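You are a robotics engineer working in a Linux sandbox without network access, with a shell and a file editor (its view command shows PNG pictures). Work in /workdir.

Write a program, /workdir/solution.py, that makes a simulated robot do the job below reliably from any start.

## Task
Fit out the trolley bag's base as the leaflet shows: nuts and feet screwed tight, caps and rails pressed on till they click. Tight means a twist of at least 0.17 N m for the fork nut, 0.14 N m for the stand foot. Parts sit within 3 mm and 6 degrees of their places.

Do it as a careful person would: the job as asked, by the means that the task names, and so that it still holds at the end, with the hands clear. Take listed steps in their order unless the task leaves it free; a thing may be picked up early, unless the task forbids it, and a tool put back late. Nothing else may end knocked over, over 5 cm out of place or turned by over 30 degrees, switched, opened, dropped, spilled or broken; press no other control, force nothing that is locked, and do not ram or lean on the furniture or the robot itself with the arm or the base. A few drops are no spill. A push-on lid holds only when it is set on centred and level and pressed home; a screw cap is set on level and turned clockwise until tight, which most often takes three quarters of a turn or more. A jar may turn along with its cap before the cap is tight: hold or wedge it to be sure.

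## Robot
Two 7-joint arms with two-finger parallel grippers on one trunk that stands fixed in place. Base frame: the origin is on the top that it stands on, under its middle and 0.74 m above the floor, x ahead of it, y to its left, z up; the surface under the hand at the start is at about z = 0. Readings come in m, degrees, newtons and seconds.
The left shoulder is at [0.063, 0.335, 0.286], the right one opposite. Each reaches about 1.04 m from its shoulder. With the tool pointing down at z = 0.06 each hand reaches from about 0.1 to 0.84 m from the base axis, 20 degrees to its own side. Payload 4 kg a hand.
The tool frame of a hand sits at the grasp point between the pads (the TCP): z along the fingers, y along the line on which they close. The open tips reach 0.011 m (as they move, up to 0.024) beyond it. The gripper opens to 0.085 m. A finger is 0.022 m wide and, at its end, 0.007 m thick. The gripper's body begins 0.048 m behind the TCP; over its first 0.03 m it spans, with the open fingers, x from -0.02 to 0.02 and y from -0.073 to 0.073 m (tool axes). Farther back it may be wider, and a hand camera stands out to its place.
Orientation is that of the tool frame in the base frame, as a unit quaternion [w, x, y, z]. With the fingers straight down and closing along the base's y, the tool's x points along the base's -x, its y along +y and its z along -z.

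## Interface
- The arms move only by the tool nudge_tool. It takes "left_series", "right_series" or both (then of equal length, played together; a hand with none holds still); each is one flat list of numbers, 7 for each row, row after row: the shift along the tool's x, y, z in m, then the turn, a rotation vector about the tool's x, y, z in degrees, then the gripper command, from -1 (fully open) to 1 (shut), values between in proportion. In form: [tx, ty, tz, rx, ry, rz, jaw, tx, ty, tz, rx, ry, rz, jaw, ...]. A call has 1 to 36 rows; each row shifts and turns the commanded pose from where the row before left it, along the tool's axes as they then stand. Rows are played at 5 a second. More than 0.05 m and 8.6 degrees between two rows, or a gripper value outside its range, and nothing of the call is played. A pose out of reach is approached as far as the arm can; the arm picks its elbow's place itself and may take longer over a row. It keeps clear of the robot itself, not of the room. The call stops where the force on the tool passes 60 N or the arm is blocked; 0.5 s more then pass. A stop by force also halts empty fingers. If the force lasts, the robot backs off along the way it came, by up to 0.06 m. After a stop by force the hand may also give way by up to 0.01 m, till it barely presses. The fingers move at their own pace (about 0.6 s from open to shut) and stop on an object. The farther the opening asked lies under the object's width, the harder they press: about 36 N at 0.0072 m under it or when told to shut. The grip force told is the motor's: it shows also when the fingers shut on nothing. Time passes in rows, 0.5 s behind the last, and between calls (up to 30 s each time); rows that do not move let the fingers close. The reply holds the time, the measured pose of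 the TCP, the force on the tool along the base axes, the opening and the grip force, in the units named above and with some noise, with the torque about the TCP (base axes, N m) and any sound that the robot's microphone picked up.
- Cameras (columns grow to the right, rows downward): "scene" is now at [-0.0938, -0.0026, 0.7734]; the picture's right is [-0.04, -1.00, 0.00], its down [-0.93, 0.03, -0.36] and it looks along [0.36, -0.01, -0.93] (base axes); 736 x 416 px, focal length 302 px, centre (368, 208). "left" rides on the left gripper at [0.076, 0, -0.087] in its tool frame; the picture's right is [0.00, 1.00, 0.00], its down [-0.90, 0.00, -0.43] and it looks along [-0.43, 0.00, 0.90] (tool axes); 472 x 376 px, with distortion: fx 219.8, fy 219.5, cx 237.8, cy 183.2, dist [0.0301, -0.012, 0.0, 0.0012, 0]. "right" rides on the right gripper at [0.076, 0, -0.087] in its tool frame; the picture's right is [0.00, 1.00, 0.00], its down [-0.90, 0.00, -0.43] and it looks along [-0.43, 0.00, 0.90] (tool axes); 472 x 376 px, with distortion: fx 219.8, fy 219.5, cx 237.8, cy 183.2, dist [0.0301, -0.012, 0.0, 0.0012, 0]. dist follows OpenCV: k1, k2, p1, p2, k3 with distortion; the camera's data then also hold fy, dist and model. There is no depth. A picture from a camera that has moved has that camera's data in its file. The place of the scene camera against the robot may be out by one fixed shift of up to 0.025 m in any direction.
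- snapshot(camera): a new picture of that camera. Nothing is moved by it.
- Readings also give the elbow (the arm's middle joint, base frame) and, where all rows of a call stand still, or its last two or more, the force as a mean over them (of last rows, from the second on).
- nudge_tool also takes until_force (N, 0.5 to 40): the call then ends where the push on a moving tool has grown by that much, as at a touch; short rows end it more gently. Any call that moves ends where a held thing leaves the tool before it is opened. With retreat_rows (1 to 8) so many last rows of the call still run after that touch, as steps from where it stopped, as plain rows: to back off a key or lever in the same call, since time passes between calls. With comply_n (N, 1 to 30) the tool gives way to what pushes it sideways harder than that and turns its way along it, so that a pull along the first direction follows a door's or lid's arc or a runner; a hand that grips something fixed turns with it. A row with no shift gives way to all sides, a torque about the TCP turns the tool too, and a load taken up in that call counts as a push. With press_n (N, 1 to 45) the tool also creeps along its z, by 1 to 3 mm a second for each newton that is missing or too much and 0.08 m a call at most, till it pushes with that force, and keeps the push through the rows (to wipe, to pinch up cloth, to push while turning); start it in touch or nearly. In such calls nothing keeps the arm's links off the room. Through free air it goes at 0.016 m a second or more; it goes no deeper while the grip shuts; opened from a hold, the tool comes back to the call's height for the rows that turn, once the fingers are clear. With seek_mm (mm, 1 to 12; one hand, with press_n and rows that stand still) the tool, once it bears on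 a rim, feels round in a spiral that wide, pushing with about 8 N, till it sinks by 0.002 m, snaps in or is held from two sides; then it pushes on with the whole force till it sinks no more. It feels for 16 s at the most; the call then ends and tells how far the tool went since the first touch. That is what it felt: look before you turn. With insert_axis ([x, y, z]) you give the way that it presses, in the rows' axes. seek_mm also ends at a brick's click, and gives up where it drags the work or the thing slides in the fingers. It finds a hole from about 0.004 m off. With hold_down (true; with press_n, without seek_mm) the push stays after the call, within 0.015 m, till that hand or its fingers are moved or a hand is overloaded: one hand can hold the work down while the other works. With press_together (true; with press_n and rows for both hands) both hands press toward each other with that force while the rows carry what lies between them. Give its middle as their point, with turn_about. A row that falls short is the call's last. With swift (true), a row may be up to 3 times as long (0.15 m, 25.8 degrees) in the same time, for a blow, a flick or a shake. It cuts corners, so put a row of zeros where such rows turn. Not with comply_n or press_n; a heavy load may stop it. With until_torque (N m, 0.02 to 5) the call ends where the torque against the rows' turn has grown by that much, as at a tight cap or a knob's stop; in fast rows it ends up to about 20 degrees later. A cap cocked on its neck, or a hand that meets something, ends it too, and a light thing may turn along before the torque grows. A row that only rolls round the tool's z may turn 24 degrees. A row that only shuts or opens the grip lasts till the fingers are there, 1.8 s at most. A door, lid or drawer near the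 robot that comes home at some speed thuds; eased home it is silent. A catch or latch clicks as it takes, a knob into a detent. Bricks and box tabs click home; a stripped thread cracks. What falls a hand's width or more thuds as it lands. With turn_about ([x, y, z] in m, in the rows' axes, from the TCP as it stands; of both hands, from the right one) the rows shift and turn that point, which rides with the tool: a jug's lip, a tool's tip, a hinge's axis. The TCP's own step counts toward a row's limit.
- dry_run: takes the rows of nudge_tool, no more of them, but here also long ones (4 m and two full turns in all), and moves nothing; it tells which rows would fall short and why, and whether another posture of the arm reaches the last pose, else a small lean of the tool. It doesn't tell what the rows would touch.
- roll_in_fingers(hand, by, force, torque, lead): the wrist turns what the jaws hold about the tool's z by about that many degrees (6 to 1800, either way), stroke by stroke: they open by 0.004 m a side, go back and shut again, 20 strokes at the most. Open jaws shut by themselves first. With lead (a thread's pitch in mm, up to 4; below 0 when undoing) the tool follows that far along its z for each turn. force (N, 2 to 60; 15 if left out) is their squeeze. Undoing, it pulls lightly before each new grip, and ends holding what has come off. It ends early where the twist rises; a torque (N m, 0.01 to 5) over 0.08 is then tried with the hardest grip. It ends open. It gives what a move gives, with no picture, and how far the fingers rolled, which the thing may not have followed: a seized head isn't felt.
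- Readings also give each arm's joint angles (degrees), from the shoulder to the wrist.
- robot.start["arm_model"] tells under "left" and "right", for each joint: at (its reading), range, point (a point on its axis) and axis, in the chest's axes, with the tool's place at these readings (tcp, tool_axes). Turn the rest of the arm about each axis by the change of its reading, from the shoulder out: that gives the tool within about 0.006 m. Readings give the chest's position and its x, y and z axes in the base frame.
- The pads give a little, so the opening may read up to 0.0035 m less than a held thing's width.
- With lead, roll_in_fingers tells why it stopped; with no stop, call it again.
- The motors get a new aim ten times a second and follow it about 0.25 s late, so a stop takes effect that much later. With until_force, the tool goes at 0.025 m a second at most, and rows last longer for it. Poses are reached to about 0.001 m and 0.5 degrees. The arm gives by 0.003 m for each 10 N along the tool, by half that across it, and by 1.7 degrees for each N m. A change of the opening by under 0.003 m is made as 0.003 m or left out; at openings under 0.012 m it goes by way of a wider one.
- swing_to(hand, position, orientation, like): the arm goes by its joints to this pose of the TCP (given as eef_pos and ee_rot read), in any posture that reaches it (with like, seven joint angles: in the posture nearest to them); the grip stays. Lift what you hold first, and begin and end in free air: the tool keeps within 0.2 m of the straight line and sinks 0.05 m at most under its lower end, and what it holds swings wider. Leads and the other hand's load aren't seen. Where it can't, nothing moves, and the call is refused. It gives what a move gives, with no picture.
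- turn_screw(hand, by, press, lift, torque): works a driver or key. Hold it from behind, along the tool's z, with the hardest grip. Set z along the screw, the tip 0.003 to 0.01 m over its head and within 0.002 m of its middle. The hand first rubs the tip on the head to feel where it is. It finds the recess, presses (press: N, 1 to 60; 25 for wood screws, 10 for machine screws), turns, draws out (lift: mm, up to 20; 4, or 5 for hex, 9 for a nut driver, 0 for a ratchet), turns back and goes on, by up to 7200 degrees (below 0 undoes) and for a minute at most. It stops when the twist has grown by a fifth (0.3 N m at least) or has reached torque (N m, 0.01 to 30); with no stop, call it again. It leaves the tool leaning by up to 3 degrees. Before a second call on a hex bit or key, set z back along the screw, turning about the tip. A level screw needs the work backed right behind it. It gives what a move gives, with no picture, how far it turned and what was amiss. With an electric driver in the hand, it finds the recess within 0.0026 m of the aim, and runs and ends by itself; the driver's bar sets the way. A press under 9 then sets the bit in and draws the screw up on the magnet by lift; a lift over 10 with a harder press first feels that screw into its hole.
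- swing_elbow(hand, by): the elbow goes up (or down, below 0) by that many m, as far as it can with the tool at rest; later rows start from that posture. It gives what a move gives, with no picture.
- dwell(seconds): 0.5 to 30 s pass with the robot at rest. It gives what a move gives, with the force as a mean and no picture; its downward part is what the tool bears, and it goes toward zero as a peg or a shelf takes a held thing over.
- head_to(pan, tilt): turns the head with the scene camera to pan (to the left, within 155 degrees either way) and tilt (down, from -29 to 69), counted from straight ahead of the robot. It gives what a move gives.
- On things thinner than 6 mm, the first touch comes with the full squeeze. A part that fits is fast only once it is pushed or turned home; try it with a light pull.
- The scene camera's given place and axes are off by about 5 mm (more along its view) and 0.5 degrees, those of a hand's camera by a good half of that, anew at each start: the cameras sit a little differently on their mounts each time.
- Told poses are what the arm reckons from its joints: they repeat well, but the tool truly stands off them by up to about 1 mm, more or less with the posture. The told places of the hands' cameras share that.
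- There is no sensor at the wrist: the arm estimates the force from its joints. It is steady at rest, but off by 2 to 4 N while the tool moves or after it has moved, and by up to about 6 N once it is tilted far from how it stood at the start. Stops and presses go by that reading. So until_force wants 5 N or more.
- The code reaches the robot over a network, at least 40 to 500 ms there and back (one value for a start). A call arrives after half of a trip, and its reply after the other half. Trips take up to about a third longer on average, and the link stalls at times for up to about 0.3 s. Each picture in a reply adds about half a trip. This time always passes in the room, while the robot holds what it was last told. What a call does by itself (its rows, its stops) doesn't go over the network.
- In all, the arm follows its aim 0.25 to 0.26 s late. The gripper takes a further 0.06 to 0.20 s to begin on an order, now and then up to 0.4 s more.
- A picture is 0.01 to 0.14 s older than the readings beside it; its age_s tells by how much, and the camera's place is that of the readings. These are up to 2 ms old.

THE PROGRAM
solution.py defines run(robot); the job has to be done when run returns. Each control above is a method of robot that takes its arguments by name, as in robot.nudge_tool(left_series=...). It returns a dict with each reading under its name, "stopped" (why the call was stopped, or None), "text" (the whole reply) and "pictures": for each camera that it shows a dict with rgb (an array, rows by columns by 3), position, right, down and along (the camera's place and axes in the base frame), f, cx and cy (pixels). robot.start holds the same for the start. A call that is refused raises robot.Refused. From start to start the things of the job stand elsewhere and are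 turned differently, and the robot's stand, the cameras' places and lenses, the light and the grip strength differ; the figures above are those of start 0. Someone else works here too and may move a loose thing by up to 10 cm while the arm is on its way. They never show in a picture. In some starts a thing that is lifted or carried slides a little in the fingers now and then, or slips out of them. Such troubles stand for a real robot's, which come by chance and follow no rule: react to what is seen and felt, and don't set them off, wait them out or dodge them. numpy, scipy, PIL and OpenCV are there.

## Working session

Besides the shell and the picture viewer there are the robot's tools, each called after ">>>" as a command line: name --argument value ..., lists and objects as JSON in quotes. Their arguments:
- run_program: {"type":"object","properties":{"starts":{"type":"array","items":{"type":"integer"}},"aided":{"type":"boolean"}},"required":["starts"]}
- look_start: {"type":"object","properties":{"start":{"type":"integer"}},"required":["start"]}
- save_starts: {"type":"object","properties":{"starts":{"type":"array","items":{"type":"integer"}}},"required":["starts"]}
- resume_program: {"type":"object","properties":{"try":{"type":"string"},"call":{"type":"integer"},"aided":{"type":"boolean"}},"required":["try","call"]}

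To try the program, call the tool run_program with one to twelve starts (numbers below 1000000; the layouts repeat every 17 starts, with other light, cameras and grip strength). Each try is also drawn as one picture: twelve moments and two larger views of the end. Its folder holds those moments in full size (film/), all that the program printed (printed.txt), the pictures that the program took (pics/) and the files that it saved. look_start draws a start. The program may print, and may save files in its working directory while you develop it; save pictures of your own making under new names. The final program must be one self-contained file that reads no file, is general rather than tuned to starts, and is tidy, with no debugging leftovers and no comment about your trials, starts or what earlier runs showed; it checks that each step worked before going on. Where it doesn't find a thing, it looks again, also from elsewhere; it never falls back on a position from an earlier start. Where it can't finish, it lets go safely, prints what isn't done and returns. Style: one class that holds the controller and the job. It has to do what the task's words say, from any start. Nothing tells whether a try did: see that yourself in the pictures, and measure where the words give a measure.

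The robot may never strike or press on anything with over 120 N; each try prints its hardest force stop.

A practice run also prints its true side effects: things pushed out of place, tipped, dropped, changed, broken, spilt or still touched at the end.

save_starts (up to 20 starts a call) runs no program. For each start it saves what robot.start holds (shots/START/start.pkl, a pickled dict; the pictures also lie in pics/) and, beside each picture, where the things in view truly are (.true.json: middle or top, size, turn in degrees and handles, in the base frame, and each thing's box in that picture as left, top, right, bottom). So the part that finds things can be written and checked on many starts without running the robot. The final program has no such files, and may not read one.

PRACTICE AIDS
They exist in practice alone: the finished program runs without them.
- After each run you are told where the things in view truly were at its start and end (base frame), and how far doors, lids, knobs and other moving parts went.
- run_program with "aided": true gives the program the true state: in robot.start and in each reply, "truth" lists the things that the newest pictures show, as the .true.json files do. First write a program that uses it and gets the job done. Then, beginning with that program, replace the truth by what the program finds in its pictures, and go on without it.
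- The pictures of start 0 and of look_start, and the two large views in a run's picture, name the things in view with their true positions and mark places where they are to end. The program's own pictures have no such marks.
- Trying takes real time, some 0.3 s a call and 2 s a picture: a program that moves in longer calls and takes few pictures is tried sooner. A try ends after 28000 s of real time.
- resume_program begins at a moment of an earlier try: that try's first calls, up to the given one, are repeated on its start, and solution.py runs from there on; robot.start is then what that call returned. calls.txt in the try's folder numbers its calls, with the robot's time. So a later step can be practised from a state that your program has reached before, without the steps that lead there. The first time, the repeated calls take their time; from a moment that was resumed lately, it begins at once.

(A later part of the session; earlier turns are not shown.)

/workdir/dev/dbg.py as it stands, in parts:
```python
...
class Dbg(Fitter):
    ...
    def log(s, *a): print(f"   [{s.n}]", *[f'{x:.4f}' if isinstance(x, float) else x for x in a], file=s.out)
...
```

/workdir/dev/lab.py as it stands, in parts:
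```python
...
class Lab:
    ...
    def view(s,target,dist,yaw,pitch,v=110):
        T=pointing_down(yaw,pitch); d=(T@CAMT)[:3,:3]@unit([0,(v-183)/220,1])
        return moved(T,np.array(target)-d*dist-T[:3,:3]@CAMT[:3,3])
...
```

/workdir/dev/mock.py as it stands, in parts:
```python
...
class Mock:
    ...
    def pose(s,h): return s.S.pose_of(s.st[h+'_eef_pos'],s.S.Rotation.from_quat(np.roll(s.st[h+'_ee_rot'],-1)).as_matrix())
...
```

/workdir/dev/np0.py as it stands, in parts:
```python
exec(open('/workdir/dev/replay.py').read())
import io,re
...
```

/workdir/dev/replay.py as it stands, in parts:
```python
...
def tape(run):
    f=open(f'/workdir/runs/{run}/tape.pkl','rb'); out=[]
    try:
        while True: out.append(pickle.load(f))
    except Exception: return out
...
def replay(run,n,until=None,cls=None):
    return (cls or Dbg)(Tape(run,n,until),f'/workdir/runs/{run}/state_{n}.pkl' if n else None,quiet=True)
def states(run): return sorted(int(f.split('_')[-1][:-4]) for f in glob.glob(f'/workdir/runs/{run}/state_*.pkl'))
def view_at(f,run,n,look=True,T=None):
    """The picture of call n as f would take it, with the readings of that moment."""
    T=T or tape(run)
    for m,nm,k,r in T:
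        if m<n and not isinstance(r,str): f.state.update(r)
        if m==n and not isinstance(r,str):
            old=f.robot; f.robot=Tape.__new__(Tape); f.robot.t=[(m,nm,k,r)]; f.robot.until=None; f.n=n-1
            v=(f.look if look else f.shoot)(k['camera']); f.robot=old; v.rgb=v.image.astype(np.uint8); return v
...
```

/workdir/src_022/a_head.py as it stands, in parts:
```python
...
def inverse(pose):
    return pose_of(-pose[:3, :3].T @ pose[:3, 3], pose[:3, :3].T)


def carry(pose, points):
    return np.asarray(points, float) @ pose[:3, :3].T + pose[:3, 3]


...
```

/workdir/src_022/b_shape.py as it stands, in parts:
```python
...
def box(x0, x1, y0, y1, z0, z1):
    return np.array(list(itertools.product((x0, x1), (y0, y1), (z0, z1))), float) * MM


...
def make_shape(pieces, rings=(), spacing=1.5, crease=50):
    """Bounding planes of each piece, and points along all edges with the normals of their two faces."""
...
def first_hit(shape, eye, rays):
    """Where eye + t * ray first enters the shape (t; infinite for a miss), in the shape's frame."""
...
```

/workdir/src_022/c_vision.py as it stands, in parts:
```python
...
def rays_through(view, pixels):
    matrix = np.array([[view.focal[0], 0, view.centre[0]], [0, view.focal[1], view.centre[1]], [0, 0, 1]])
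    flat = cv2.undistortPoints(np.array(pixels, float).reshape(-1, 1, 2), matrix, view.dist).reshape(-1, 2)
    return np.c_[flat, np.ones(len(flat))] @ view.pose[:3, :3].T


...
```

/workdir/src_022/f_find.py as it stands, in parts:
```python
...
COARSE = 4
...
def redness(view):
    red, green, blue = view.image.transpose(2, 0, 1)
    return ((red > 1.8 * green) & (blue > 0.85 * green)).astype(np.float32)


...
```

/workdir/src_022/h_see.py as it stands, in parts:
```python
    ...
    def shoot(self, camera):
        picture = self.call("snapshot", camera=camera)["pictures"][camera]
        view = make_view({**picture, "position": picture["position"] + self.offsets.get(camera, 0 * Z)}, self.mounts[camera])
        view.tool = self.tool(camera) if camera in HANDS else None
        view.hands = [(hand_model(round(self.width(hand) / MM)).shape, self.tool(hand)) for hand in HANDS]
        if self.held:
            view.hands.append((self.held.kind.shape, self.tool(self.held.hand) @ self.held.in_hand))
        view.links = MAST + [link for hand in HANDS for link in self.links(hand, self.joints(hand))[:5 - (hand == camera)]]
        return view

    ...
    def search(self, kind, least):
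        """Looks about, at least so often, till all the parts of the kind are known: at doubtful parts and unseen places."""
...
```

View /workdir/v/a.png

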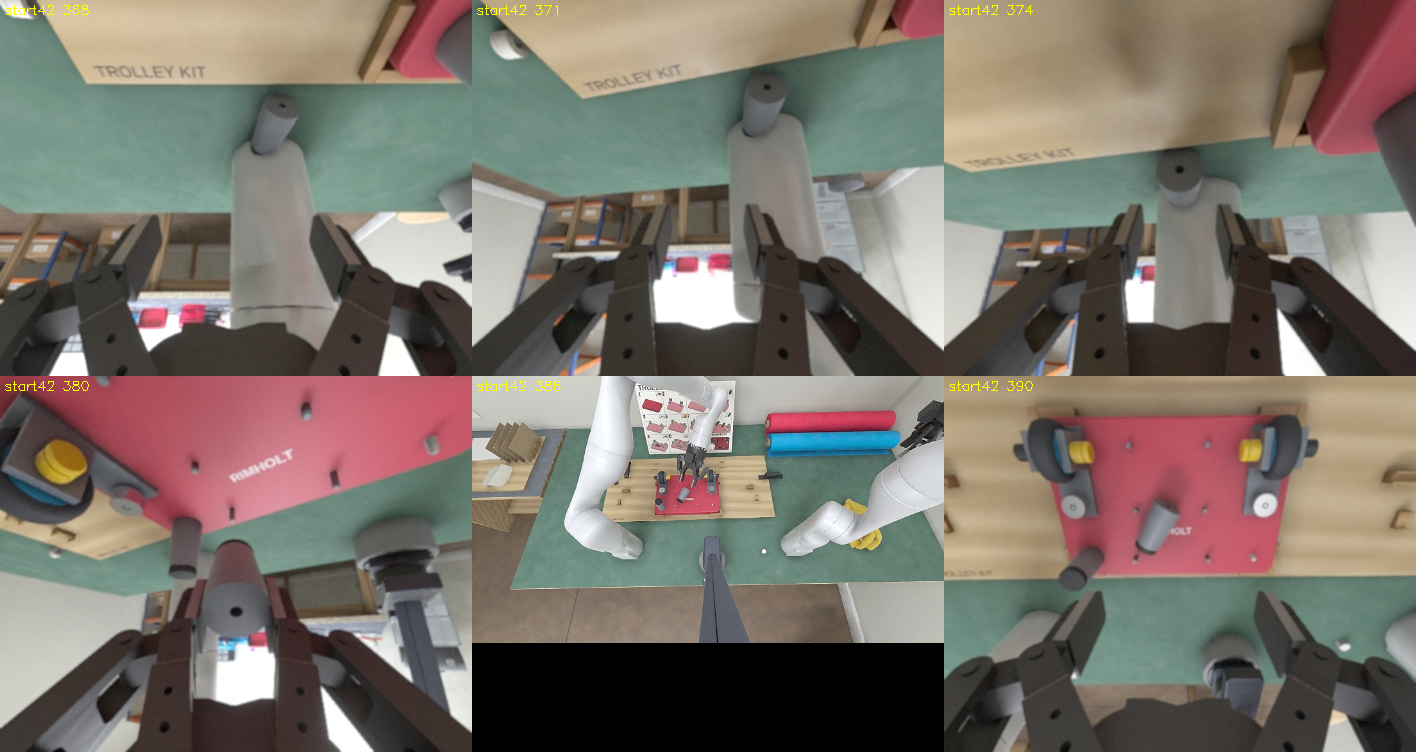

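```bash
cd /workdir && cat > dev/stray.py <<'EOF'
import sys
exec(open('/workdir/dev/replay.py').read())
def strays(view, pan, margin=0.004):
    pixels = np.argwhere((redness(view) * (view.blind == 0))[::COARSE, ::COARSE])[:, ::-1] * COARSE
    if not len(pixels): return 0,0
    eye = carry(inverse(pan), view.pose[:3, 3]); rays=rays_through(view, pixels) @ pan[:3, :3]
    out = np.isinf(first_hit(SURROUND, eye, rays))
    d = np.abs(eye[2]/rays[:,2]).clip(0,0.8)
    return ((d*COARSE/view.focal[0])**2*out).sum()*1e6, out.sum()
SURROUND = make_shape([box(-99,99,-144,144,-32,4)],spacing=100)
for run in sys.argv[1:]:
    T=tape(run); S=states(run); res=[]
    for a,b in zip(S,S[1:]+[10**6]):
        f=replay(run,a); f.robot=None
        for e in T:
            if e[1]=='snapshot' and a<e[0]<=b:
                v=view_at(f,run,e[0],T=T); res.append((*strays(v,f.pan),e[0],e[2]['camera'][0]))
        if 'start42' in run and a>395: break
    res.sort(reverse=True)
    print(run,len(res),[(int(x),int(c),n,cam) for x,c,n,cam in res[:9]],flush=True)
EOF
export OMP_NUM_THREADS=1 OPENBLAS_NUM_THREADS=1
(python3 dev/stray.py 022_start42 022_start37 022_start47 022_start40 022_start50 022_start39 > /tmp/s1 &  python3 dev/stray.py 022_start36 022_start44 022_start38 022_start46 022_start49 022_start45 > /tmp/s2; wait); cat /tmp/s1 /tmp/s2
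python3 - <<'EOF'
import re,glob,collections
c=collections.Counter(); sh=[]
for f in glob.glob('/workdir/runs/02[012]*/log.txt'):
    L=open(f).read().split('\n')
    for i,l in enumerate(L):
        if 'take True' in l:
            F=[re.search(r'F\[\s*(\S+)\s+(\S+)\s+(\S+)\]',x) for x in L[i-2:i]]
            if all(F): c[int(F[1][3])-int(F[0][3])]+=1
        if m:=re.search(r'held share \[(.*?)\]',l):
            v=[float(x) for x in m[1].split()]
            if max(v[::2])<0.42: sh.append((max(v[::2]),f.split('/')[-2],l.split()[0],L[i+1].split('true-est')[-1]))
print(sorted(c.items()))
for x in sorted(sh): print(x)
EOF
```

```text
28 t0 snapshot {'camera': 'right'}
31 t0 snapshot {'camera': 'right'}
36 t0 snapshot {'camera': 'scene'}
39 t0 snapshot {'camera': 'right'}
42 t0 snapshot {'camera': 'right'}
48 t0 snapshot {'camera': 'right'}
51 t0 snapshot {'camera': 'right'}
56 t0 snapshot {'camera': 'right'}
61 t0 snapshot {'camera': 'left'}
64 t0 snapshot {'camera': 'left'}
70 t0 snapshot {'camera': 'left'}
73 t0 snapshot {'camera': 'left'}
78 t0 snapshot {'camera': 'left'}
82 t0 snapshot {'camera': 'left'}
85 t0 snapshot {'camera': 'left'}
91 t0 snapshot {'camera': 'left'}
94 t0 snapshot {'camera': 'left'}
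102 t0 snapshot {'camera': 'left'}
106 t0 snapshot {'camera': 'left'}
109 t0 snapshot {'camera': 'left'}
115 t0 snapshot {'camera': 'left'}
124 t0 snapshot {'camera': 'left'}
127 t0 snapshot {'camera': 'left'}
133 t0 snapshot {'camera': 'left'}
136 t0 snapshot {'camera': 'left'}
144 t0 snapshot {'camera': 'left'}
148 t0 snapshot {'camera': 'left'}
150 t0 snapshot {'camera': 'left'}
156 t0 snapshot {'camera': 'left'}
159 t0 snapshot {'camera': 'left'}
164 t0 snapshot {'camera': 'left'}
167 t0 snapshot {'camera': 'left'}
169 t0 snapshot {'camera': 'left'}
173 t0 snapshot {'camera': 'left'}
176 t0 snapshot {'camera': 'left'}
182 t0 snapshot {'camera': 'left'}
185 t0 snapshot {'camera': 'left'}
190 t0 snapshot {'camera': 'left'}
194 t0 snapshot {'camera': 'left'}
197 t0 snapshot {'camera': 'left'}
203 t0 snapshot {'camera': 'left'}
207 t0 snapshot {'camera': 'left'}
211 t0 snapshot {'camera': 'left'}
216 t0 snapshot {'camera': 'left'}
219 t0 snapshot {'camera': 'left'}
222 t0 snapshot {'camera': 'left'}
228 t0 snapshot {'camera': 'left'}
232 t0 snapshot {'camera': 'left'}
236 t0 snapshot {'camera': 'left'}
241 t0 snapshot {'camera': 'left'}
244 t0 snapshot {'camera': 'left'}
247 t0 snapshot {'camera': 'left'}
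253 t0 snapshot {'camera': 'left'}
257 t0 snapshot {'camera': 'left'}
261 t0 snapshot {'camera': 'left'}
264 t0 snapshot {'camera': 'left'}
269 t0 snapshot {'camera': 'left'}
271 t0 snapshot {'camera': 'left'}
281 t0 snapshot {'camera': 'left'}
284 t0 snapshot {'camera': 'left'}
290 t0 snapshot {'camera': 'left'}
294 t0 snapshot {'camera': 'left'}
298 t0 snapshot {'camera': 'left'}
301 t0 snapshot {'camera': 'left'}
306 t0 snapshot {'camera': 'left'}
308 t0 snapshot {'camera': 'left'}
318 t0 snapshot {'camera': 'right'}
321 t0 snapshot {'camera': 'right'}
326 t0 snapshot {'camera': 'scene'}
329 t0 snapshot {'camera': 'right'}
332 t0 snapshot {'camera': 'right'}
335 t0 snapshot {'camera': 'right'}
341 t0 snapshot {'camera': 'right'}
344 t0 snapshot {'camera': 'right'}
351 t0 snapshot {'camera': 'right'}
352 t0 snapshot {'camera': 'scene'}
355 t0 snapshot {'camera': 'left'}
358 t0 snapshot {'camera': 'left'}
368 t0 snapshot {'camera': 'left'}
371 t0 snapshot {'camera': 'left'}
374 t0 snapshot {'camera': 'left'}
380 t0 snapshot {'camera': 'left'}
386 t0 snapshot {'camera': 'scene'}
390 t0 snapshot {'camera': 'left'}
394 t0 snapshot {'camera': 'right'}
396 t0 snapshot {'camera': 'right'}
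406 t0 snapshot {'camera': 'right'}
407 t0 snapshot {'camera': 'scene'}
409 t0 snapshot {'camera': 'right'}
417 t0 snapshot {'camera': 'right'}
420 t0 snapshot {'camera': 'right'}
022_start42 91 [(26833, 240, 407, 's'), (15035, 602, 406, 'r'), (10731, 379, 409, 'r'), (7091, 592, 420, 'r'), (6887, 475, 417, 'r'), (2044, 17, 386, 's'), (1217, 46, 390, 'l'), (85, 11, 380, 'l'), (0, 0, 396, 'r')]
29 t0 snapshot {'camera': 'left'}
32 t0 snapshot {'camera': 'left'}
38 t0 snapshot {'camera': 'left'}
41 t0 snapshot {'camera': 'left'}
46 t0 snapshot {'camera': 'left'}
49 t0 snapshot {'camera': 'left'}
52 t0 snapshot {'camera': 'left'}
58 t0 snapshot {'camera': 'left'}
61 t0 snapshot {'camera': 'left'}
66 t0 snapshot {'camera': 'left'}
70 t0 snapshot {'camera': 'left'}
73 t0 snapshot {'camera': 'left'}
79 t0 snapshot {'camera': 'left'}
82 t0 snapshot {'camera': 'left'}
90 t0 snapshot {'camera': 'left'}
94 t0 snapshot {'camera': 'left'}
97 t0 snapshot {'camera': 'left'}
103 t0 snapshot {'camera': 'left'}
112 t0 snapshot {'camera': 'left'}
115 t0 snapshot {'camera': 'left'}
121 t0 snapshot {'camera': 'left'}
124 t0 snapshot {'camera': 'left'}
132 t0 snapshot {'camera': 'left'}
136 t0 snapshot {'camera': 'left'}
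138 t0 snapshot {'camera': 'left'}
144 t0 snapshot {'camera': 'left'}
147 t0 snapshot {'camera': 'left'}
152 t0 snapshot {'camera': 'left'}
155 t0 snapshot {'camera': 'left'}
157 t0 snapshot {'camera': 'left'}
163 t0 snapshot {'camera': 'left'}
166 t0 snapshot {'camera': 'left'}
171 t0 snapshot {'camera': 'left'}
172 t0 snapshot {'camera': 'scene'}
175 t0 snapshot {'camera': 'left'}
178 t0 snapshot {'camera': 'left'}
184 t0 snapshot {'camera': 'left'}
188 t0 snapshot {'camera': 'left'}
192 t0 snapshot {'camera': 'left'}
197 t0 snapshot {'camera': 'left'}
201 t0 snapshot {'camera': 'left'}
204 t0 snapshot {'camera': 'left'}
210 t0 snapshot {'camera': 'left'}
214 t0 snapshot {'camera': 'left'}
218 t0 snapshot {'camera': 'left'}
223 t0 snapshot {'camera': 'left'}
226 t0 snapshot {'camera': 'left'}
229 t0 snapshot {'camera': 'left'}
235 t0 snapshot {'camera': 'left'}
239 t0 snapshot {'camera': 'left'}
243 t0 snapshot {'camera': 'left'}
246 t0 snapshot {'camera': 'left'}
251 t0 snapshot {'camera': 'left'}
253 t0 snapshot {'camera': 'left'}
263 t0 snapshot {'camera': 'left'}
266 t0 snapshot {'camera': 'left'}
272 t0 snapshot {'camera': 'left'}
276 t0 snapshot {'camera': 'left'}
280 t0 snapshot {'camera': 'left'}
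283 t0 snapshot {'camera': 'left'}
288 t0 snapshot {'camera': 'left'}
290 t0 snapshot {'camera': 'left'}
300 t0 snapshot {'camera': 'right'}
303 t0 snapshot {'camera': 'right'}
309 t0 snapshot {'camera': 'right'}
312 t0 snapshot {'camera': 'right'}
319 t0 snapshot {'camera': 'right'}
323 t0 snapshot {'camera': 'left'}
326 t0 snapshot {'camera': 'left'}
332 t0 snapshot {'camera': 'left'}
341 t0 snapshot {'camera': 'left'}
344 t0 snapshot {'camera': 'left'}
350 t0 snapshot {'camera': 'left'}
353 t0 snapshot {'camera': 'left'}
360 t0 snapshot {'camera': 'left'}
363 t0 snapshot {'camera': 'left'}
366 t0 snapshot {'camera': 'left'}
372 t0 snapshot {'camera': 'left'}
375 t0 snapshot {'camera': 'left'}
382 t0 snapshot {'camera': 'left'}
386 t0 snapshot {'camera': 'left'}
389 t0 snapshot {'camera': 'left'}
398 t0 snapshot {'camera': 'left'}
408 t0 snapshot {'camera': 'left'}
411 t0 snapshot {'camera': 'left'}
417 t0 snapshot {'camera': 'left'}
420 t0 snapshot {'camera': 'left'}
427 t0 snapshot {'camera': 'left'}
432 t0 snapshot {'camera': 'right'}
435 t0 snapshot {'camera': 'right'}
441 t0 snapshot {'camera': 'right'}
444 t0 snapshot {'camera': 'right'}
449 t0 snapshot {'camera': 'right'}
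453 t0 snapshot {'camera': 'right'}
456 t0 snapshot {'camera': 'right'}
462 t0 snapshot {'camera': 'right'}
465 t0 snapshot {'camera': 'right'}
471 t0 snapshot {'camera': 'right'}
476 t0 snapshot {'camera': 'left'}
479 t0 snapshot {'camera': 'left'}
485 t0 snapshot {'camera': 'left'}
495 t0 snapshot {'camera': 'right'}
498 t0 snapshot {'camera': 'right'}
504 t0 snapshot {'camera': 'right'}
507 t0 snapshot {'camera': 'right'}
513 t0 snapshot {'camera': 'right'}
022_start37 106 [(108, 2, 476, 'l'), (99, 2, 479, 'l'), (62, 2, 485, 'l'), (12, 1, 300, 'r'), (0, 0, 513, 'r'), (0, 0, 507, 'r'), (0, 0, 504, 'r'), (0, 0, 498, 'r'), (0, 0, 495, 'r')]
28 t0 snapshot {'camera': 'right'}
31 t0 snapshot {'camera': 'right'}
37 t0 snapshot {'camera': 'right'}
40 t0 snapshot {'camera': 'right'}
45 t0 snapshot {'camera': 'right'}
49 t0 snapshot {'camera': 'right'}
52 t0 snapshot {'camera': 'right'}
53 t0 snapshot {'camera': 'scene'}
57 t0 snapshot {'camera': 'right'}
60 t0 snapshot {'camera': 'right'}
66 t0 snapshot {'camera': 'right'}
69 t0 snapshot {'camera': 'right'}
74 t0 snapshot {'camera': 'right'}
78 t0 snapshot {'camera': 'right'}
81 t0 snapshot {'camera': 'right'}
87 t0 snapshot {'camera': 'right'}
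90 t0 snapshot {'camera': 'right'}
98 t0 snapshot {'camera': 'right'}
102 t0 snapshot {'camera': 'right'}
105 t0 snapshot {'camera': 'right'}
111 t0 snapshot {'camera': 'right'}
120 t0 snapshot {'camera': 'right'}
123 t0 snapshot {'camera': 'right'}
129 t0 snapshot {'camera': 'right'}
132 t0 snapshot {'camera': 'right'}
140 t0 snapshot {'camera': 'right'}
144 t0 snapshot {'camera': 'right'}
146 t0 snapshot {'camera': 'right'}
152 t0 snapshot {'camera': 'right'}
155 t0 snapshot {'camera': 'right'}
160 t0 snapshot {'camera': 'right'}
163 t0 snapshot {'camera': 'right'}
165 t0 snapshot {'camera': 'right'}
171 t0 snapshot {'camera': 'right'}
174 t0 snapshot {'camera': 'right'}
179 t0 snapshot {'camera': 'right'}
182 t0 snapshot {'camera': 'right'}
185 t0 snapshot {'camera': 'right'}
191 t0 snapshot {'camera': 'right'}
195 t0 snapshot {'camera': 'right'}
199 t0 snapshot {'camera': 'right'}
204 t0 snapshot {'camera': 'right'}
207 t0 snapshot {'camera': 'right'}
210 t0 snapshot {'camera': 'right'}
216 t0 snapshot {'camera': 'right'}
220 t0 snapshot {'camera': 'right'}
224 t0 snapshot {'camera': 'right'}
229 t0 snapshot {'camera': 'right'}
232 t0 snapshot {'camera': 'right'}
235 t0 snapshot {'camera': 'right'}
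241 t0 snapshot {'camera': 'right'}
245 t0 snapshot {'camera': 'right'}
249 t0 snapshot {'camera': 'right'}
252 t0 snapshot {'camera': 'right'}
257 t0 snapshot {'camera': 'right'}
259 t0 snapshot {'camera': 'right'}
269 t0 snapshot {'camera': 'right'}
272 t0 snapshot {'camera': 'right'}
278 t0 snapshot {'camera': 'right'}
282 t0 snapshot {'camera': 'right'}
286 t0 snapshot {'camera': 'right'}
289 t0 snapshot {'camera': 'right'}
300 t0 snapshot {'camera': 'right'}
304 t0 snapshot {'camera': 'right'}
307 t0 snapshot {'camera': 'right'}
312 t0 snapshot {'camera': 'right'}
314 t0 snapshot {'camera': 'right'}
324 t0 snapshot {'camera': 'left'}
327 t0 snapshot {'camera': 'left'}
333 t0 snapshot {'camera': 'left'}
336 t0 snapshot {'camera': 'left'}
343 t0 snapshot {'camera': 'left'}
347 t0 snapshot {'camera': 'right'}
350 t0 snapshot {'camera': 'right'}
356 t0 snapshot {'camera': 'right'}
366 t0 snapshot {'camera': 'left'}
369 t0 snapshot {'camera': 'left'}
373 t0 snapshot {'camera': 'left'}
376 t0 snapshot {'camera': 'left'}
382 t0 snapshot {'camera': 'left'}
387 t0 snapshot {'camera': 'scene'}
390 t0 snapshot {'camera': 'left'}
393 t0 snapshot {'camera': 'left'}
397 t0 snapshot {'camera': 'left'}
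402 t0 snapshot {'camera': 'left'}
404 t0 snapshot {'camera': 'left'}
410 t0 snapshot {'camera': 'left'}
413 t0 snapshot {'camera': 'left'}
420 t0 snapshot {'camera': 'left'}
423 t0 snapshot {'camera': 'left'}
426 t0 snapshot {'camera': 'left'}
432 t0 snapshot {'camera': 'left'}
435 t0 snapshot {'camera': 'left'}
442 t0 snapshot {'camera': 'left'}
446 t0 snapshot {'camera': 'left'}
449 t0 snapshot {'camera': 'left'}
455 t0 snapshot {'camera': 'left'}
465 t0 snapshot {'camera': 'left'}
468 t0 snapshot {'camera': 'left'}
474 t0 snapshot {'camera': 'left'}
477 t0 snapshot {'camera': 'left'}
484 t0 snapshot {'camera': 'left'}
489 t0 snapshot {'camera': 'right'}
492 t0 snapshot {'camera': 'right'}
498 t0 snapshot {'camera': 'right'}
501 t0 snapshot {'camera': 'right'}
506 t0 snapshot {'camera': 'right'}
510 t0 snapshot {'camera': 'right'}
513 t0 snapshot {'camera': 'right'}
519 t0 snapshot {'camera': 'right'}
522 t0 snapshot {'camera': 'right'}
528 t0 snapshot {'camera': 'right'}
533 t0 snapshot {'camera': 'left'}
537 t0 snapshot {'camera': 'right'}
540 t0 snapshot {'camera': 'right'}
546 t0 snapshot {'camera': 'right'}
555 t0 snapshot {'camera': 'right'}
558 t0 snapshot {'camera': 'right'}
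564 t0 snapshot {'camera': 'right'}
567 t0 snapshot {'camera': 'right'}
573 t0 snapshot {'camera': 'right'}
022_start47 121 [(90, 5, 87, 'r'), (72, 4, 129, 'r'), (37, 2, 37, 'r'), (36, 2, 160, 'r'), (20, 1, 49, 'r'), (16, 1, 152, 'r'), (14, 1, 179, 'r'), (12, 1, 404, 'l'), (10, 1, 123, 'r')]
28 t0 snapshot {'camera': 'right'}
31 t0 snapshot {'camera': 'right'}
37 t0 snapshot {'camera': 'right'}
40 t0 snapshot {'camera': 'right'}
45 t0 snapshot {'camera': 'right'}
50 t0 snapshot {'camera': 'left'}
53 t0 snapshot {'camera': 'left'}
59 t0 snapshot {'camera': 'left'}
62 t0 snapshot {'camera': 'left'}
67 t0 snapshot {'camera': 'left'}
71 t0 snapshot {'camera': 'left'}
74 t0 snapshot {'camera': 'left'}
79 t0 snapshot {'camera': 'scene'}
82 t0 snapshot {'camera': 'left'}
85 t0 snapshot {'camera': 'left'}
91 t0 snapshot {'camera': 'left'}
100 t0 snapshot {'camera': 'left'}
103 t0 snapshot {'camera': 'left'}
109 t0 snapshot {'camera': 'left'}
112 t0 snapshot {'camera': 'left'}
123 t0 snapshot {'camera': 'left'}
127 t0 snapshot {'camera': 'left'}
130 t0 snapshot {'camera': 'left'}
139 t0 snapshot {'camera': 'left'}
148 t0 snapshot {'camera': 'left'}
151 t0 snapshot {'camera': 'left'}
157 t0 snapshot {'camera': 'left'}
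160 t0 snapshot {'camera': 'left'}
168 t0 snapshot {'camera': 'left'}
172 t0 snapshot {'camera': 'left'}
174 t0 snapshot {'camera': 'left'}
180 t0 snapshot {'camera': 'left'}
183 t0 snapshot {'camera': 'left'}
188 t0 snapshot {'camera': 'left'}
191 t0 snapshot {'camera': 'left'}
193 t0 snapshot {'camera': 'left'}
199 t0 snapshot {'camera': 'left'}
202 t0 snapshot {'camera': 'left'}
207 t0 snapshot {'camera': 'left'}
210 t0 snapshot {'camera': 'left'}
213 t0 snapshot {'camera': 'left'}
219 t0 snapshot {'camera': 'left'}
223 t0 snapshot {'camera': 'left'}
227 t0 snapshot {'camera': 'left'}
232 t0 snapshot {'camera': 'left'}
235 t0 snapshot {'camera': 'left'}
238 t0 snapshot {'camera': 'left'}
244 t0 snapshot {'camera': 'left'}
248 t0 snapshot {'camera': 'left'}
252 t0 snapshot {'camera': 'left'}
257 t0 snapshot {'camera': 'left'}
260 t0 snapshot {'camera': 'left'}
263 t0 snapshot {'camera': 'left'}
269 t0 snapshot {'camera': 'left'}
273 t0 snapshot {'camera': 'left'}
277 t0 snapshot {'camera': 'left'}
280 t0 snapshot {'camera': 'left'}
285 t0 snapshot {'camera': 'left'}
287 t0 snapshot {'camera': 'left'}
297 t0 snapshot {'camera': 'left'}
300 t0 snapshot {'camera': 'left'}
306 t0 snapshot {'camera': 'left'}
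310 t0 snapshot {'camera': 'left'}
314 t0 snapshot {'camera': 'left'}
317 t0 snapshot {'camera': 'left'}
322 t0 snapshot {'camera': 'left'}
324 t0 snapshot {'camera': 'left'}
334 t0 snapshot {'camera': 'left'}
337 t0 snapshot {'camera': 'left'}
343 t0 snapshot {'camera': 'left'}
346 t0 snapshot {'camera': 'left'}
353 t0 snapshot {'camera': 'left'}
357 t0 snapshot {'camera': 'right'}
360 t0 snapshot {'camera': 'right'}
366 t0 snapshot {'camera': 'right'}
369 t0 snapshot {'camera': 'right'}
376 t0 snapshot {'camera': 'right'}
380 t0 snapshot {'camera': 'left'}
383 t0 snapshot {'camera': 'left'}
389 t0 snapshot {'camera': 'left'}
392 t0 snapshot {'camera': 'left'}
399 t0 snapshot {'camera': 'left'}
403 t0 snapshot {'camera': 'left'}
406 t0 snapshot {'camera': 'left'}
412 t0 snapshot {'camera': 'left'}
415 t0 snapshot {'camera': 'left'}
422 t0 snapshot {'camera': 'left'}
427 t0 snapshot {'camera': 'right'}
430 t0 snapshot {'camera': 'right'}
435 t0 snapshot {'camera': 'scene'}
438 t0 snapshot {'camera': 'right'}
441 t0 snapshot {'camera': 'right'}
< truncated lines 414-961 >
262 t0 snapshot {'camera': 'left'}
265 t0 snapshot {'camera': 'left'}
270 t0 snapshot {'camera': 'left'}
272 t0 snapshot {'camera': 'left'}
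282 t0 snapshot {'camera': 'left'}
285 t0 snapshot {'camera': 'left'}
291 t0 snapshot {'camera': 'left'}
295 t0 snapshot {'camera': 'left'}
299 t0 snapshot {'camera': 'left'}
302 t0 snapshot {'camera': 'left'}
307 t0 snapshot {'camera': 'left'}
309 t0 snapshot {'camera': 'left'}
319 t0 snapshot {'camera': 'right'}
322 t0 snapshot {'camera': 'right'}
328 t0 snapshot {'camera': 'right'}
331 t0 snapshot {'camera': 'right'}
339 t0 snapshot {'camera': 'right'}
345 t0 snapshot {'camera': 'right'}
348 t0 snapshot {'camera': 'right'}
354 t0 snapshot {'camera': 'right'}
363 t0 snapshot {'camera': 'right'}
366 t0 snapshot {'camera': 'right'}
372 t0 snapshot {'camera': 'right'}
375 t0 snapshot {'camera': 'right'}
382 t0 snapshot {'camera': 'right'}
386 t0 snapshot {'camera': 'left'}
389 t0 snapshot {'camera': 'left'}
395 t0 snapshot {'camera': 'left'}
398 t0 snapshot {'camera': 'left'}
405 t0 snapshot {'camera': 'left'}
409 t0 snapshot {'camera': 'left'}
412 t0 snapshot {'camera': 'left'}
418 t0 snapshot {'camera': 'left'}
421 t0 snapshot {'camera': 'left'}
428 t0 snapshot {'camera': 'left'}
433 t0 snapshot {'camera': 'right'}
436 t0 snapshot {'camera': 'right'}
442 t0 snapshot {'camera': 'right'}
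445 t0 snapshot {'camera': 'right'}
450 t0 snapshot {'camera': 'right'}
454 t0 snapshot {'camera': 'right'}
457 t0 snapshot {'camera': 'right'}
463 t0 snapshot {'camera': 'right'}
472 t0 snapshot {'camera': 'right'}
475 t0 snapshot {'camera': 'right'}
481 t0 snapshot {'camera': 'right'}
484 t0 snapshot {'camera': 'right'}
490 t0 snapshot {'camera': 'right'}
495 t0 snapshot {'camera': 'left'}
498 t0 snapshot {'camera': 'left'}
504 t0 snapshot {'camera': 'left'}
507 t0 snapshot {'camera': 'left'}
513 t0 snapshot {'camera': 'left'}
022_start38 105 [(0, 0, 513, 'l'), (0, 0, 507, 'l'), (0, 0, 504, 'l'), (0, 0, 498, 'l'), (0, 0, 495, 'l'), (0, 0, 490, 'r'), (0, 0, 484, 'r'), (0, 0, 481, 'r'), (0, 0, 475, 'r')]
28 t0 snapshot {'camera': 'right'}
31 t0 snapshot {'camera': 'right'}
37 t0 snapshot {'camera': 'right'}
40 t0 snapshot {'camera': 'right'}
45 t0 snapshot {'camera': 'right'}
49 t0 snapshot {'camera': 'left'}
52 t0 snapshot {'camera': 'left'}
58 t0 snapshot {'camera': 'left'}
61 t0 snapshot {'camera': 'left'}
74 t0 snapshot {'camera': 'left'}
79 t0 snapshot {'camera': 'left'}
83 t0 snapshot {'camera': 'left'}
86 t0 snapshot {'camera': 'left'}
92 t0 snapshot {'camera': 'left'}
95 t0 snapshot {'camera': 'left'}
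103 t0 snapshot {'camera': 'left'}
108 t0 snapshot {'camera': 'right'}
109 t0 snapshot {'camera': 'scene'}
112 t0 snapshot {'camera': 'right'}
113 t0 snapshot {'camera': 'scene'}
117 t0 snapshot {'camera': 'right'}
121 t0 snapshot {'camera': 'left'}
124 t0 snapshot {'camera': 'left'}
127 t0 snapshot {'camera': 'left'}
133 t0 snapshot {'camera': 'left'}
142 t0 snapshot {'camera': 'left'}
145 t0 snapshot {'camera': 'left'}
151 t0 snapshot {'camera': 'left'}
154 t0 snapshot {'camera': 'left'}
162 t0 snapshot {'camera': 'left'}
166 t0 snapshot {'camera': 'left'}
168 t0 snapshot {'camera': 'left'}
174 t0 snapshot {'camera': 'left'}
177 t0 snapshot {'camera': 'left'}
182 t0 snapshot {'camera': 'left'}
185 t0 snapshot {'camera': 'left'}
187 t0 snapshot {'camera': 'left'}
193 t0 snapshot {'camera': 'left'}
196 t0 snapshot {'camera': 'left'}
201 t0 snapshot {'camera': 'left'}
204 t0 snapshot {'camera': 'left'}
207 t0 snapshot {'camera': 'left'}
213 t0 snapshot {'camera': 'left'}
217 t0 snapshot {'camera': 'left'}
221 t0 snapshot {'camera': 'left'}
226 t0 snapshot {'camera': 'left'}
229 t0 snapshot {'camera': 'left'}
232 t0 snapshot {'camera': 'left'}
238 t0 snapshot {'camera': 'left'}
242 t0 snapshot {'camera': 'left'}
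246 t0 snapshot {'camera': 'left'}
263 t0 snapshot {'camera': 'left'}
267 t0 snapshot {'camera': 'left'}
306 t0 snapshot {'camera': 'left'}
317 t0 snapshot {'camera': 'left'}
320 t0 snapshot {'camera': 'left'}
326 t0 snapshot {'camera': 'left'}
330 t0 snapshot {'camera': 'left'}
334 t0 snapshot {'camera': 'left'}
339 t0 snapshot {'camera': 'left'}
342 t0 snapshot {'camera': 'left'}
345 t0 snapshot {'camera': 'left'}
351 t0 snapshot {'camera': 'left'}
355 t0 snapshot {'camera': 'left'}
359 t0 snapshot {'camera': 'left'}
362 t0 snapshot {'camera': 'left'}
367 t0 snapshot {'camera': 'left'}
369 t0 snapshot {'camera': 'left'}
379 t0 snapshot {'camera': 'left'}
382 t0 snapshot {'camera': 'left'}
388 t0 snapshot {'camera': 'left'}
392 t0 snapshot {'camera': 'left'}
396 t0 snapshot {'camera': 'left'}
399 t0 snapshot {'camera': 'left'}
404 t0 snapshot {'camera': 'left'}
406 t0 snapshot {'camera': 'left'}
416 t0 snapshot {'camera': 'left'}
419 t0 snapshot {'camera': 'left'}
425 t0 snapshot {'camera': 'left'}
435 t0 snapshot {'camera': 'right'}
438 t0 snapshot {'camera': 'right'}
444 t0 snapshot {'camera': 'right'}
447 t0 snapshot {'camera': 'right'}
454 t0 snapshot {'camera': 'right'}
457 t0 snapshot {'camera': 'right'}
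460 t0 snapshot {'camera': 'right'}
466 t0 snapshot {'camera': 'right'}
475 t0 snapshot {'camera': 'right'}
478 t0 snapshot {'camera': 'right'}
484 t0 snapshot {'camera': 'right'}
487 t0 snapshot {'camera': 'right'}
494 t0 snapshot {'camera': 'right'}
498 t0 snapshot {'camera': 'left'}
501 t0 snapshot {'camera': 'left'}
507 t0 snapshot {'camera': 'left'}
510 t0 snapshot {'camera': 'left'}
517 t0 snapshot {'camera': 'left'}
521 t0 snapshot {'camera': 'left'}
524 t0 snapshot {'camera': 'left'}
530 t0 snapshot {'camera': 'left'}
533 t0 snapshot {'camera': 'left'}
540 t0 snapshot {'camera': 'left'}
544 t0 snapshot {'camera': 'left'}
547 t0 snapshot {'camera': 'left'}
553 t0 snapshot {'camera': 'left'}
556 t0 snapshot {'camera': 'left'}
561 t0 snapshot {'camera': 'left'}
567 t0 snapshot {'camera': 'right'}
570 t0 snapshot {'camera': 'right'}
576 t0 snapshot {'camera': 'right'}
579 t0 snapshot {'camera': 'right'}
585 t0 snapshot {'camera': 'right'}
590 t0 snapshot {'camera': 'left'}
593 t0 snapshot {'camera': 'left'}
596 t0 snapshot {'camera': 'left'}
602 t0 snapshot {'camera': 'left'}
611 t0 snapshot {'camera': 'left'}
614 t0 snapshot {'camera': 'left'}
620 t0 snapshot {'camera': 'left'}
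623 t0 snapshot {'camera': 'left'}
629 t0 snapshot {'camera': 'left'}
022_start46 121 [(0, 0, 629, 'l'), (0, 0, 623, 'l'), (0, 0, 620, 'l'), (0, 0, 614, 'l'), (0, 0, 611, 'l'), (0, 0, 602, 'l'), (0, 0, 596, 'l'), (0, 0, 593, 'l'), (0, 0, 590, 'l')]
28 t0 snapshot {'camera': 'right'}
31 t0 snapshot {'camera': 'right'}
37 t0 snapshot {'camera': 'right'}
40 t0 snapshot {'camera': 'right'}
45 t0 snapshot {'camera': 'right'}
50 t0 snapshot {'camera': 'left'}
53 t0 snapshot {'camera': 'left'}
59 t0 snapshot {'camera': 'left'}
62 t0 snapshot {'camera': 'left'}
67 t0 snapshot {'camera': 'left'}
71 t0 snapshot {'camera': 'left'}
74 t0 snapshot {'camera': 'left'}
80 t0 snapshot {'camera': 'left'}
83 t0 snapshot {'camera': 'left'}
91 t0 snapshot {'camera': 'left'}
96 t0 snapshot {'camera': 'right'}
99 t0 snapshot {'camera': 'right'}
105 t0 snapshot {'camera': 'right'}
114 t0 snapshot {'camera': 'right'}
117 t0 snapshot {'camera': 'right'}
123 t0 snapshot {'camera': 'right'}
126 t0 snapshot {'camera': 'right'}
134 t0 snapshot {'camera': 'right'}
138 t0 snapshot {'camera': 'right'}
140 t0 snapshot {'camera': 'right'}
146 t0 snapshot {'camera': 'right'}
149 t0 snapshot {'camera': 'right'}
154 t0 snapshot {'camera': 'right'}
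157 t0 snapshot {'camera': 'right'}
159 t0 snapshot {'camera': 'right'}
165 t0 snapshot {'camera': 'right'}
168 t0 snapshot {'camera': 'right'}
173 t0 snapshot {'camera': 'right'}
176 t0 snapshot {'camera': 'right'}
179 t0 snapshot {'camera': 'right'}
185 t0 snapshot {'camera': 'right'}
189 t0 snapshot {'camera': 'right'}
193 t0 snapshot {'camera': 'right'}
198 t0 snapshot {'camera': 'right'}
202 t0 snapshot {'camera': 'left'}
205 t0 snapshot {'camera': 'left'}
211 t0 snapshot {'camera': 'left'}
215 t0 snapshot {'camera': 'left'}
219 t0 snapshot {'camera': 'left'}
224 t0 snapshot {'camera': 'left'}
227 t0 snapshot {'camera': 'left'}
230 t0 snapshot {'camera': 'left'}
236 t0 snapshot {'camera': 'left'}
240 t0 snapshot {'camera': 'left'}
244 t0 snapshot {'camera': 'left'}
247 t0 snapshot {'camera': 'left'}
252 t0 snapshot {'camera': 'left'}
254 t0 snapshot {'camera': 'left'}
261 t0 snapshot {'camera': 'scene'}
265 t0 snapshot {'camera': 'left'}
268 t0 snapshot {'camera': 'left'}
274 t0 snapshot {'camera': 'left'}
278 t0 snapshot {'camera': 'left'}
282 t0 snapshot {'camera': 'left'}
285 t0 snapshot {'camera': 'left'}
290 t0 snapshot {'camera': 'left'}
292 t0 snapshot {'camera': 'left'}
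302 t0 snapshot {'camera': 'left'}
305 t0 snapshot {'camera': 'left'}
311 t0 snapshot {'camera': 'left'}
321 t0 snapshot {'camera': 'right'}
324 t0 snapshot {'camera': 'right'}
330 t0 snapshot {'camera': 'right'}
333 t0 snapshot {'camera': 'right'}
340 t0 snapshot {'camera': 'right'}
343 t0 snapshot {'camera': 'right'}
346 t0 snapshot {'camera': 'right'}
352 t0 snapshot {'camera': 'right'}
355 t0 snapshot {'camera': 'right'}
362 t0 snapshot {'camera': 'right'}
366 t0 snapshot {'camera': 'left'}
369 t0 snapshot {'camera': 'left'}
375 t0 snapshot {'camera': 'left'}
378 t0 snapshot {'camera': 'left'}
385 t0 snapshot {'camera': 'left'}
389 t0 snapshot {'camera': 'left'}
392 t0 snapshot {'camera': 'left'}
398 t0 snapshot {'camera': 'left'}
401 t0 snapshot {'camera': 'left'}
408 t0 snapshot {'camera': 'left'}
412 t0 snapshot {'camera': 'left'}
415 t0 snapshot {'camera': 'left'}
421 t0 snapshot {'camera': 'left'}
424 t0 snapshot {'camera': 'left'}
429 t0 snapshot {'camera': 'left'}
433 t0 snapshot {'camera': 'left'}
436 t0 snapshot {'camera': 'left'}
442 t0 snapshot {'camera': 'left'}
445 t0 snapshot {'camera': 'left'}
450 t0 snapshot {'camera': 'left'}
454 t0 snapshot {'camera': 'left'}
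457 t0 snapshot {'camera': 'left'}
463 t0 snapshot {'camera': 'left'}
472 t0 snapshot {'camera': 'left'}
475 t0 snapshot {'camera': 'left'}
481 t0 snapshot {'camera': 'left'}
484 t0 snapshot {'camera': 'left'}
490 t0 snapshot {'camera': 'left'}
022_start49 103 [(120, 9, 490, 'l'), (115, 2, 454, 'l'), (89, 3, 211, 'l'), (38, 4, 484, 'l'), (25, 1, 463, 'l'), (17, 1, 445, 'l'), (0, 0, 481, 'l'), (0, 0, 475, 'l'), (0, 0, 472, 'l')]
28 t0 snapshot {'camera': 'right'}
31 t0 snapshot {'camera': 'right'}
37 t0 snapshot {'camera': 'right'}
40 t0 snapshot {'camera': 'right'}
45 t0 snapshot {'camera': 'right'}
49 t0 snapshot {'camera': 'left'}
52 t0 snapshot {'camera': 'left'}
58 t0 snapshot {'camera': 'left'}
61 t0 snapshot {'camera': 'left'}
66 t0 snapshot {'camera': 'left'}
70 t0 snapshot {'camera': 'left'}
73 t0 snapshot {'camera': 'left'}
79 t0 snapshot {'camera': 'left'}
88 t0 snapshot {'camera': 'left'}
91 t0 snapshot {'camera': 'left'}
97 t0 snapshot {'camera': 'left'}
100 t0 snapshot {'camera': 'left'}
108 t0 snapshot {'camera': 'left'}
113 t0 snapshot {'camera': 'right'}
116 t0 snapshot {'camera': 'right'}
125 t0 snapshot {'camera': 'right'}
128 t0 snapshot {'camera': 'right'}
131 t0 snapshot {'camera': 'right'}
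137 t0 snapshot {'camera': 'right'}
143 t0 snapshot {'camera': 'scene'}
147 t0 snapshot {'camera': 'right'}
149 t0 snapshot {'camera': 'right'}
152 t0 snapshot {'camera': 'right'}
155 t0 snapshot {'camera': 'right'}
161 t0 snapshot {'camera': 'right'}
164 t0 snapshot {'camera': 'right'}
172 t0 snapshot {'camera': 'right'}
176 t0 snapshot {'camera': 'right'}
178 t0 snapshot {'camera': 'right'}
184 t0 snapshot {'camera': 'right'}
187 t0 snapshot {'camera': 'right'}
192 t0 snapshot {'camera': 'right'}
195 t0 snapshot {'camera': 'right'}
197 t0 snapshot {'camera': 'right'}
203 t0 snapshot {'camera': 'right'}
206 t0 snapshot {'camera': 'right'}
211 t0 snapshot {'camera': 'right'}
214 t0 snapshot {'camera': 'right'}
217 t0 snapshot {'camera': 'right'}
223 t0 snapshot {'camera': 'right'}
227 t0 snapshot {'camera': 'right'}
231 t0 snapshot {'camera': 'right'}
236 t0 snapshot {'camera': 'right'}
240 t0 snapshot {'camera': 'left'}
243 t0 snapshot {'camera': 'left'}
249 t0 snapshot {'camera': 'left'}
253 t0 snapshot {'camera': 'left'}
257 t0 snapshot {'camera': 'left'}
262 t0 snapshot {'camera': 'left'}
265 t0 snapshot {'camera': 'left'}
268 t0 snapshot {'camera': 'left'}
274 t0 snapshot {'camera': 'left'}
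278 t0 snapshot {'camera': 'left'}
282 t0 snapshot {'camera': 'left'}
285 t0 snapshot {'camera': 'left'}
290 t0 snapshot {'camera': 'left'}
292 t0 snapshot {'camera': 'left'}
302 t0 snapshot {'camera': 'left'}
305 t0 snapshot {'camera': 'left'}
311 t0 snapshot {'camera': 'left'}
315 t0 snapshot {'camera': 'left'}
319 t0 snapshot {'camera': 'left'}
322 t0 snapshot {'camera': 'left'}
327 t0 snapshot {'camera': 'left'}
329 t0 snapshot {'camera': 'left'}
339 t0 snapshot {'camera': 'left'}
342 t0 snapshot {'camera': 'left'}
348 t0 snapshot {'camera': 'left'}
358 t0 snapshot {'camera': 'right'}
361 t0 snapshot {'camera': 'right'}
367 t0 snapshot {'camera': 'right'}
370 t0 snapshot {'camera': 'right'}
377 t0 snapshot {'camera': 'right'}
381 t0 snapshot {'camera': 'left'}
384 t0 snapshot {'camera': 'left'}
390 t0 snapshot {'camera': 'left'}
399 t0 snapshot {'camera': 'left'}
401 t0 snapshot {'camera': 'left'}
407 t0 snapshot {'camera': 'left'}
410 t0 snapshot {'camera': 'left'}
417 t0 snapshot {'camera': 'left'}
420 t0 snapshot {'camera': 'left'}
423 t0 snapshot {'camera': 'left'}
429 t0 snapshot {'camera': 'left'}
432 t0 snapshot {'camera': 'left'}
439 t0 snapshot {'camera': 'left'}
443 t0 snapshot {'camera': 'left'}
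446 t0 snapshot {'camera': 'left'}
452 t0 snapshot {'camera': 'left'}
455 t0 snapshot {'camera': 'left'}
463 t0 snapshot {'camera': 'left'}
467 t0 snapshot {'camera': 'left'}
470 t0 snapshot {'camera': 'left'}
476 t0 snapshot {'camera': 'left'}
479 t0 snapshot {'camera': 'left'}
484 t0 snapshot {'camera': 'left'}
489 t0 snapshot {'camera': 'right'}
492 t0 snapshot {'camera': 'right'}
498 t0 snapshot {'camera': 'right'}
501 t0 snapshot {'camera': 'right'}
507 t0 snapshot {'camera': 'right'}
512 t0 snapshot {'camera': 'left'}
515 t0 snapshot {'camera': 'left'}
521 t0 snapshot {'camera': 'left'}
524 t0 snapshot {'camera': 'left'}
530 t0 snapshot {'camera': 'left'}
022_start45 111 [(129, 7, 161, 'r'), (0, 0, 530, 'l'), (0, 0, 524, 'l'), (0, 0, 521, 'l'), (0, 0, 515, 'l'), (0, 0, 512, 'l'), (0, 0, 507, 'r'), (0, 0, 501, 'r'), (0, 0, 498, 'r')]
[(-10, 1), (-7, 1), (-6, 1), (-5, 12), (-4, 47), (-3, 126), (-2, 223), (-1, 205), (0, 123), (1, 34), (2, 4)]
(0.12, '022_start42', '[409]', ' [ 9.5  6.3 -3.9] yaw136.0 tilt15')
(0.15, '022_start42', '[406]', ' [ 6.4  9.1 -3.8] yaw157.0 tilt20')
(0.24, '022_start42', '[380]', ' [  6.6  -3.7 -11.3] yaw-101.0 tilt139')
(0.29, '021_start30', '[405]', ' [ 8.1  1.8 -0.3] yaw-77.0 tilt0')
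(0.32, '021_start30', '[407]', ' [ 6.2  3.5 -0.9] yaw-59.0 tilt0')
(0.32, '022_start36', '[427]', ' [ 0.6 -1.1 -1.4] yaw57.0 tilt176')
(0.38, '021_start13', '[448]', ' [4.5 2.7 3.1] yaw120.0 tilt5')
```

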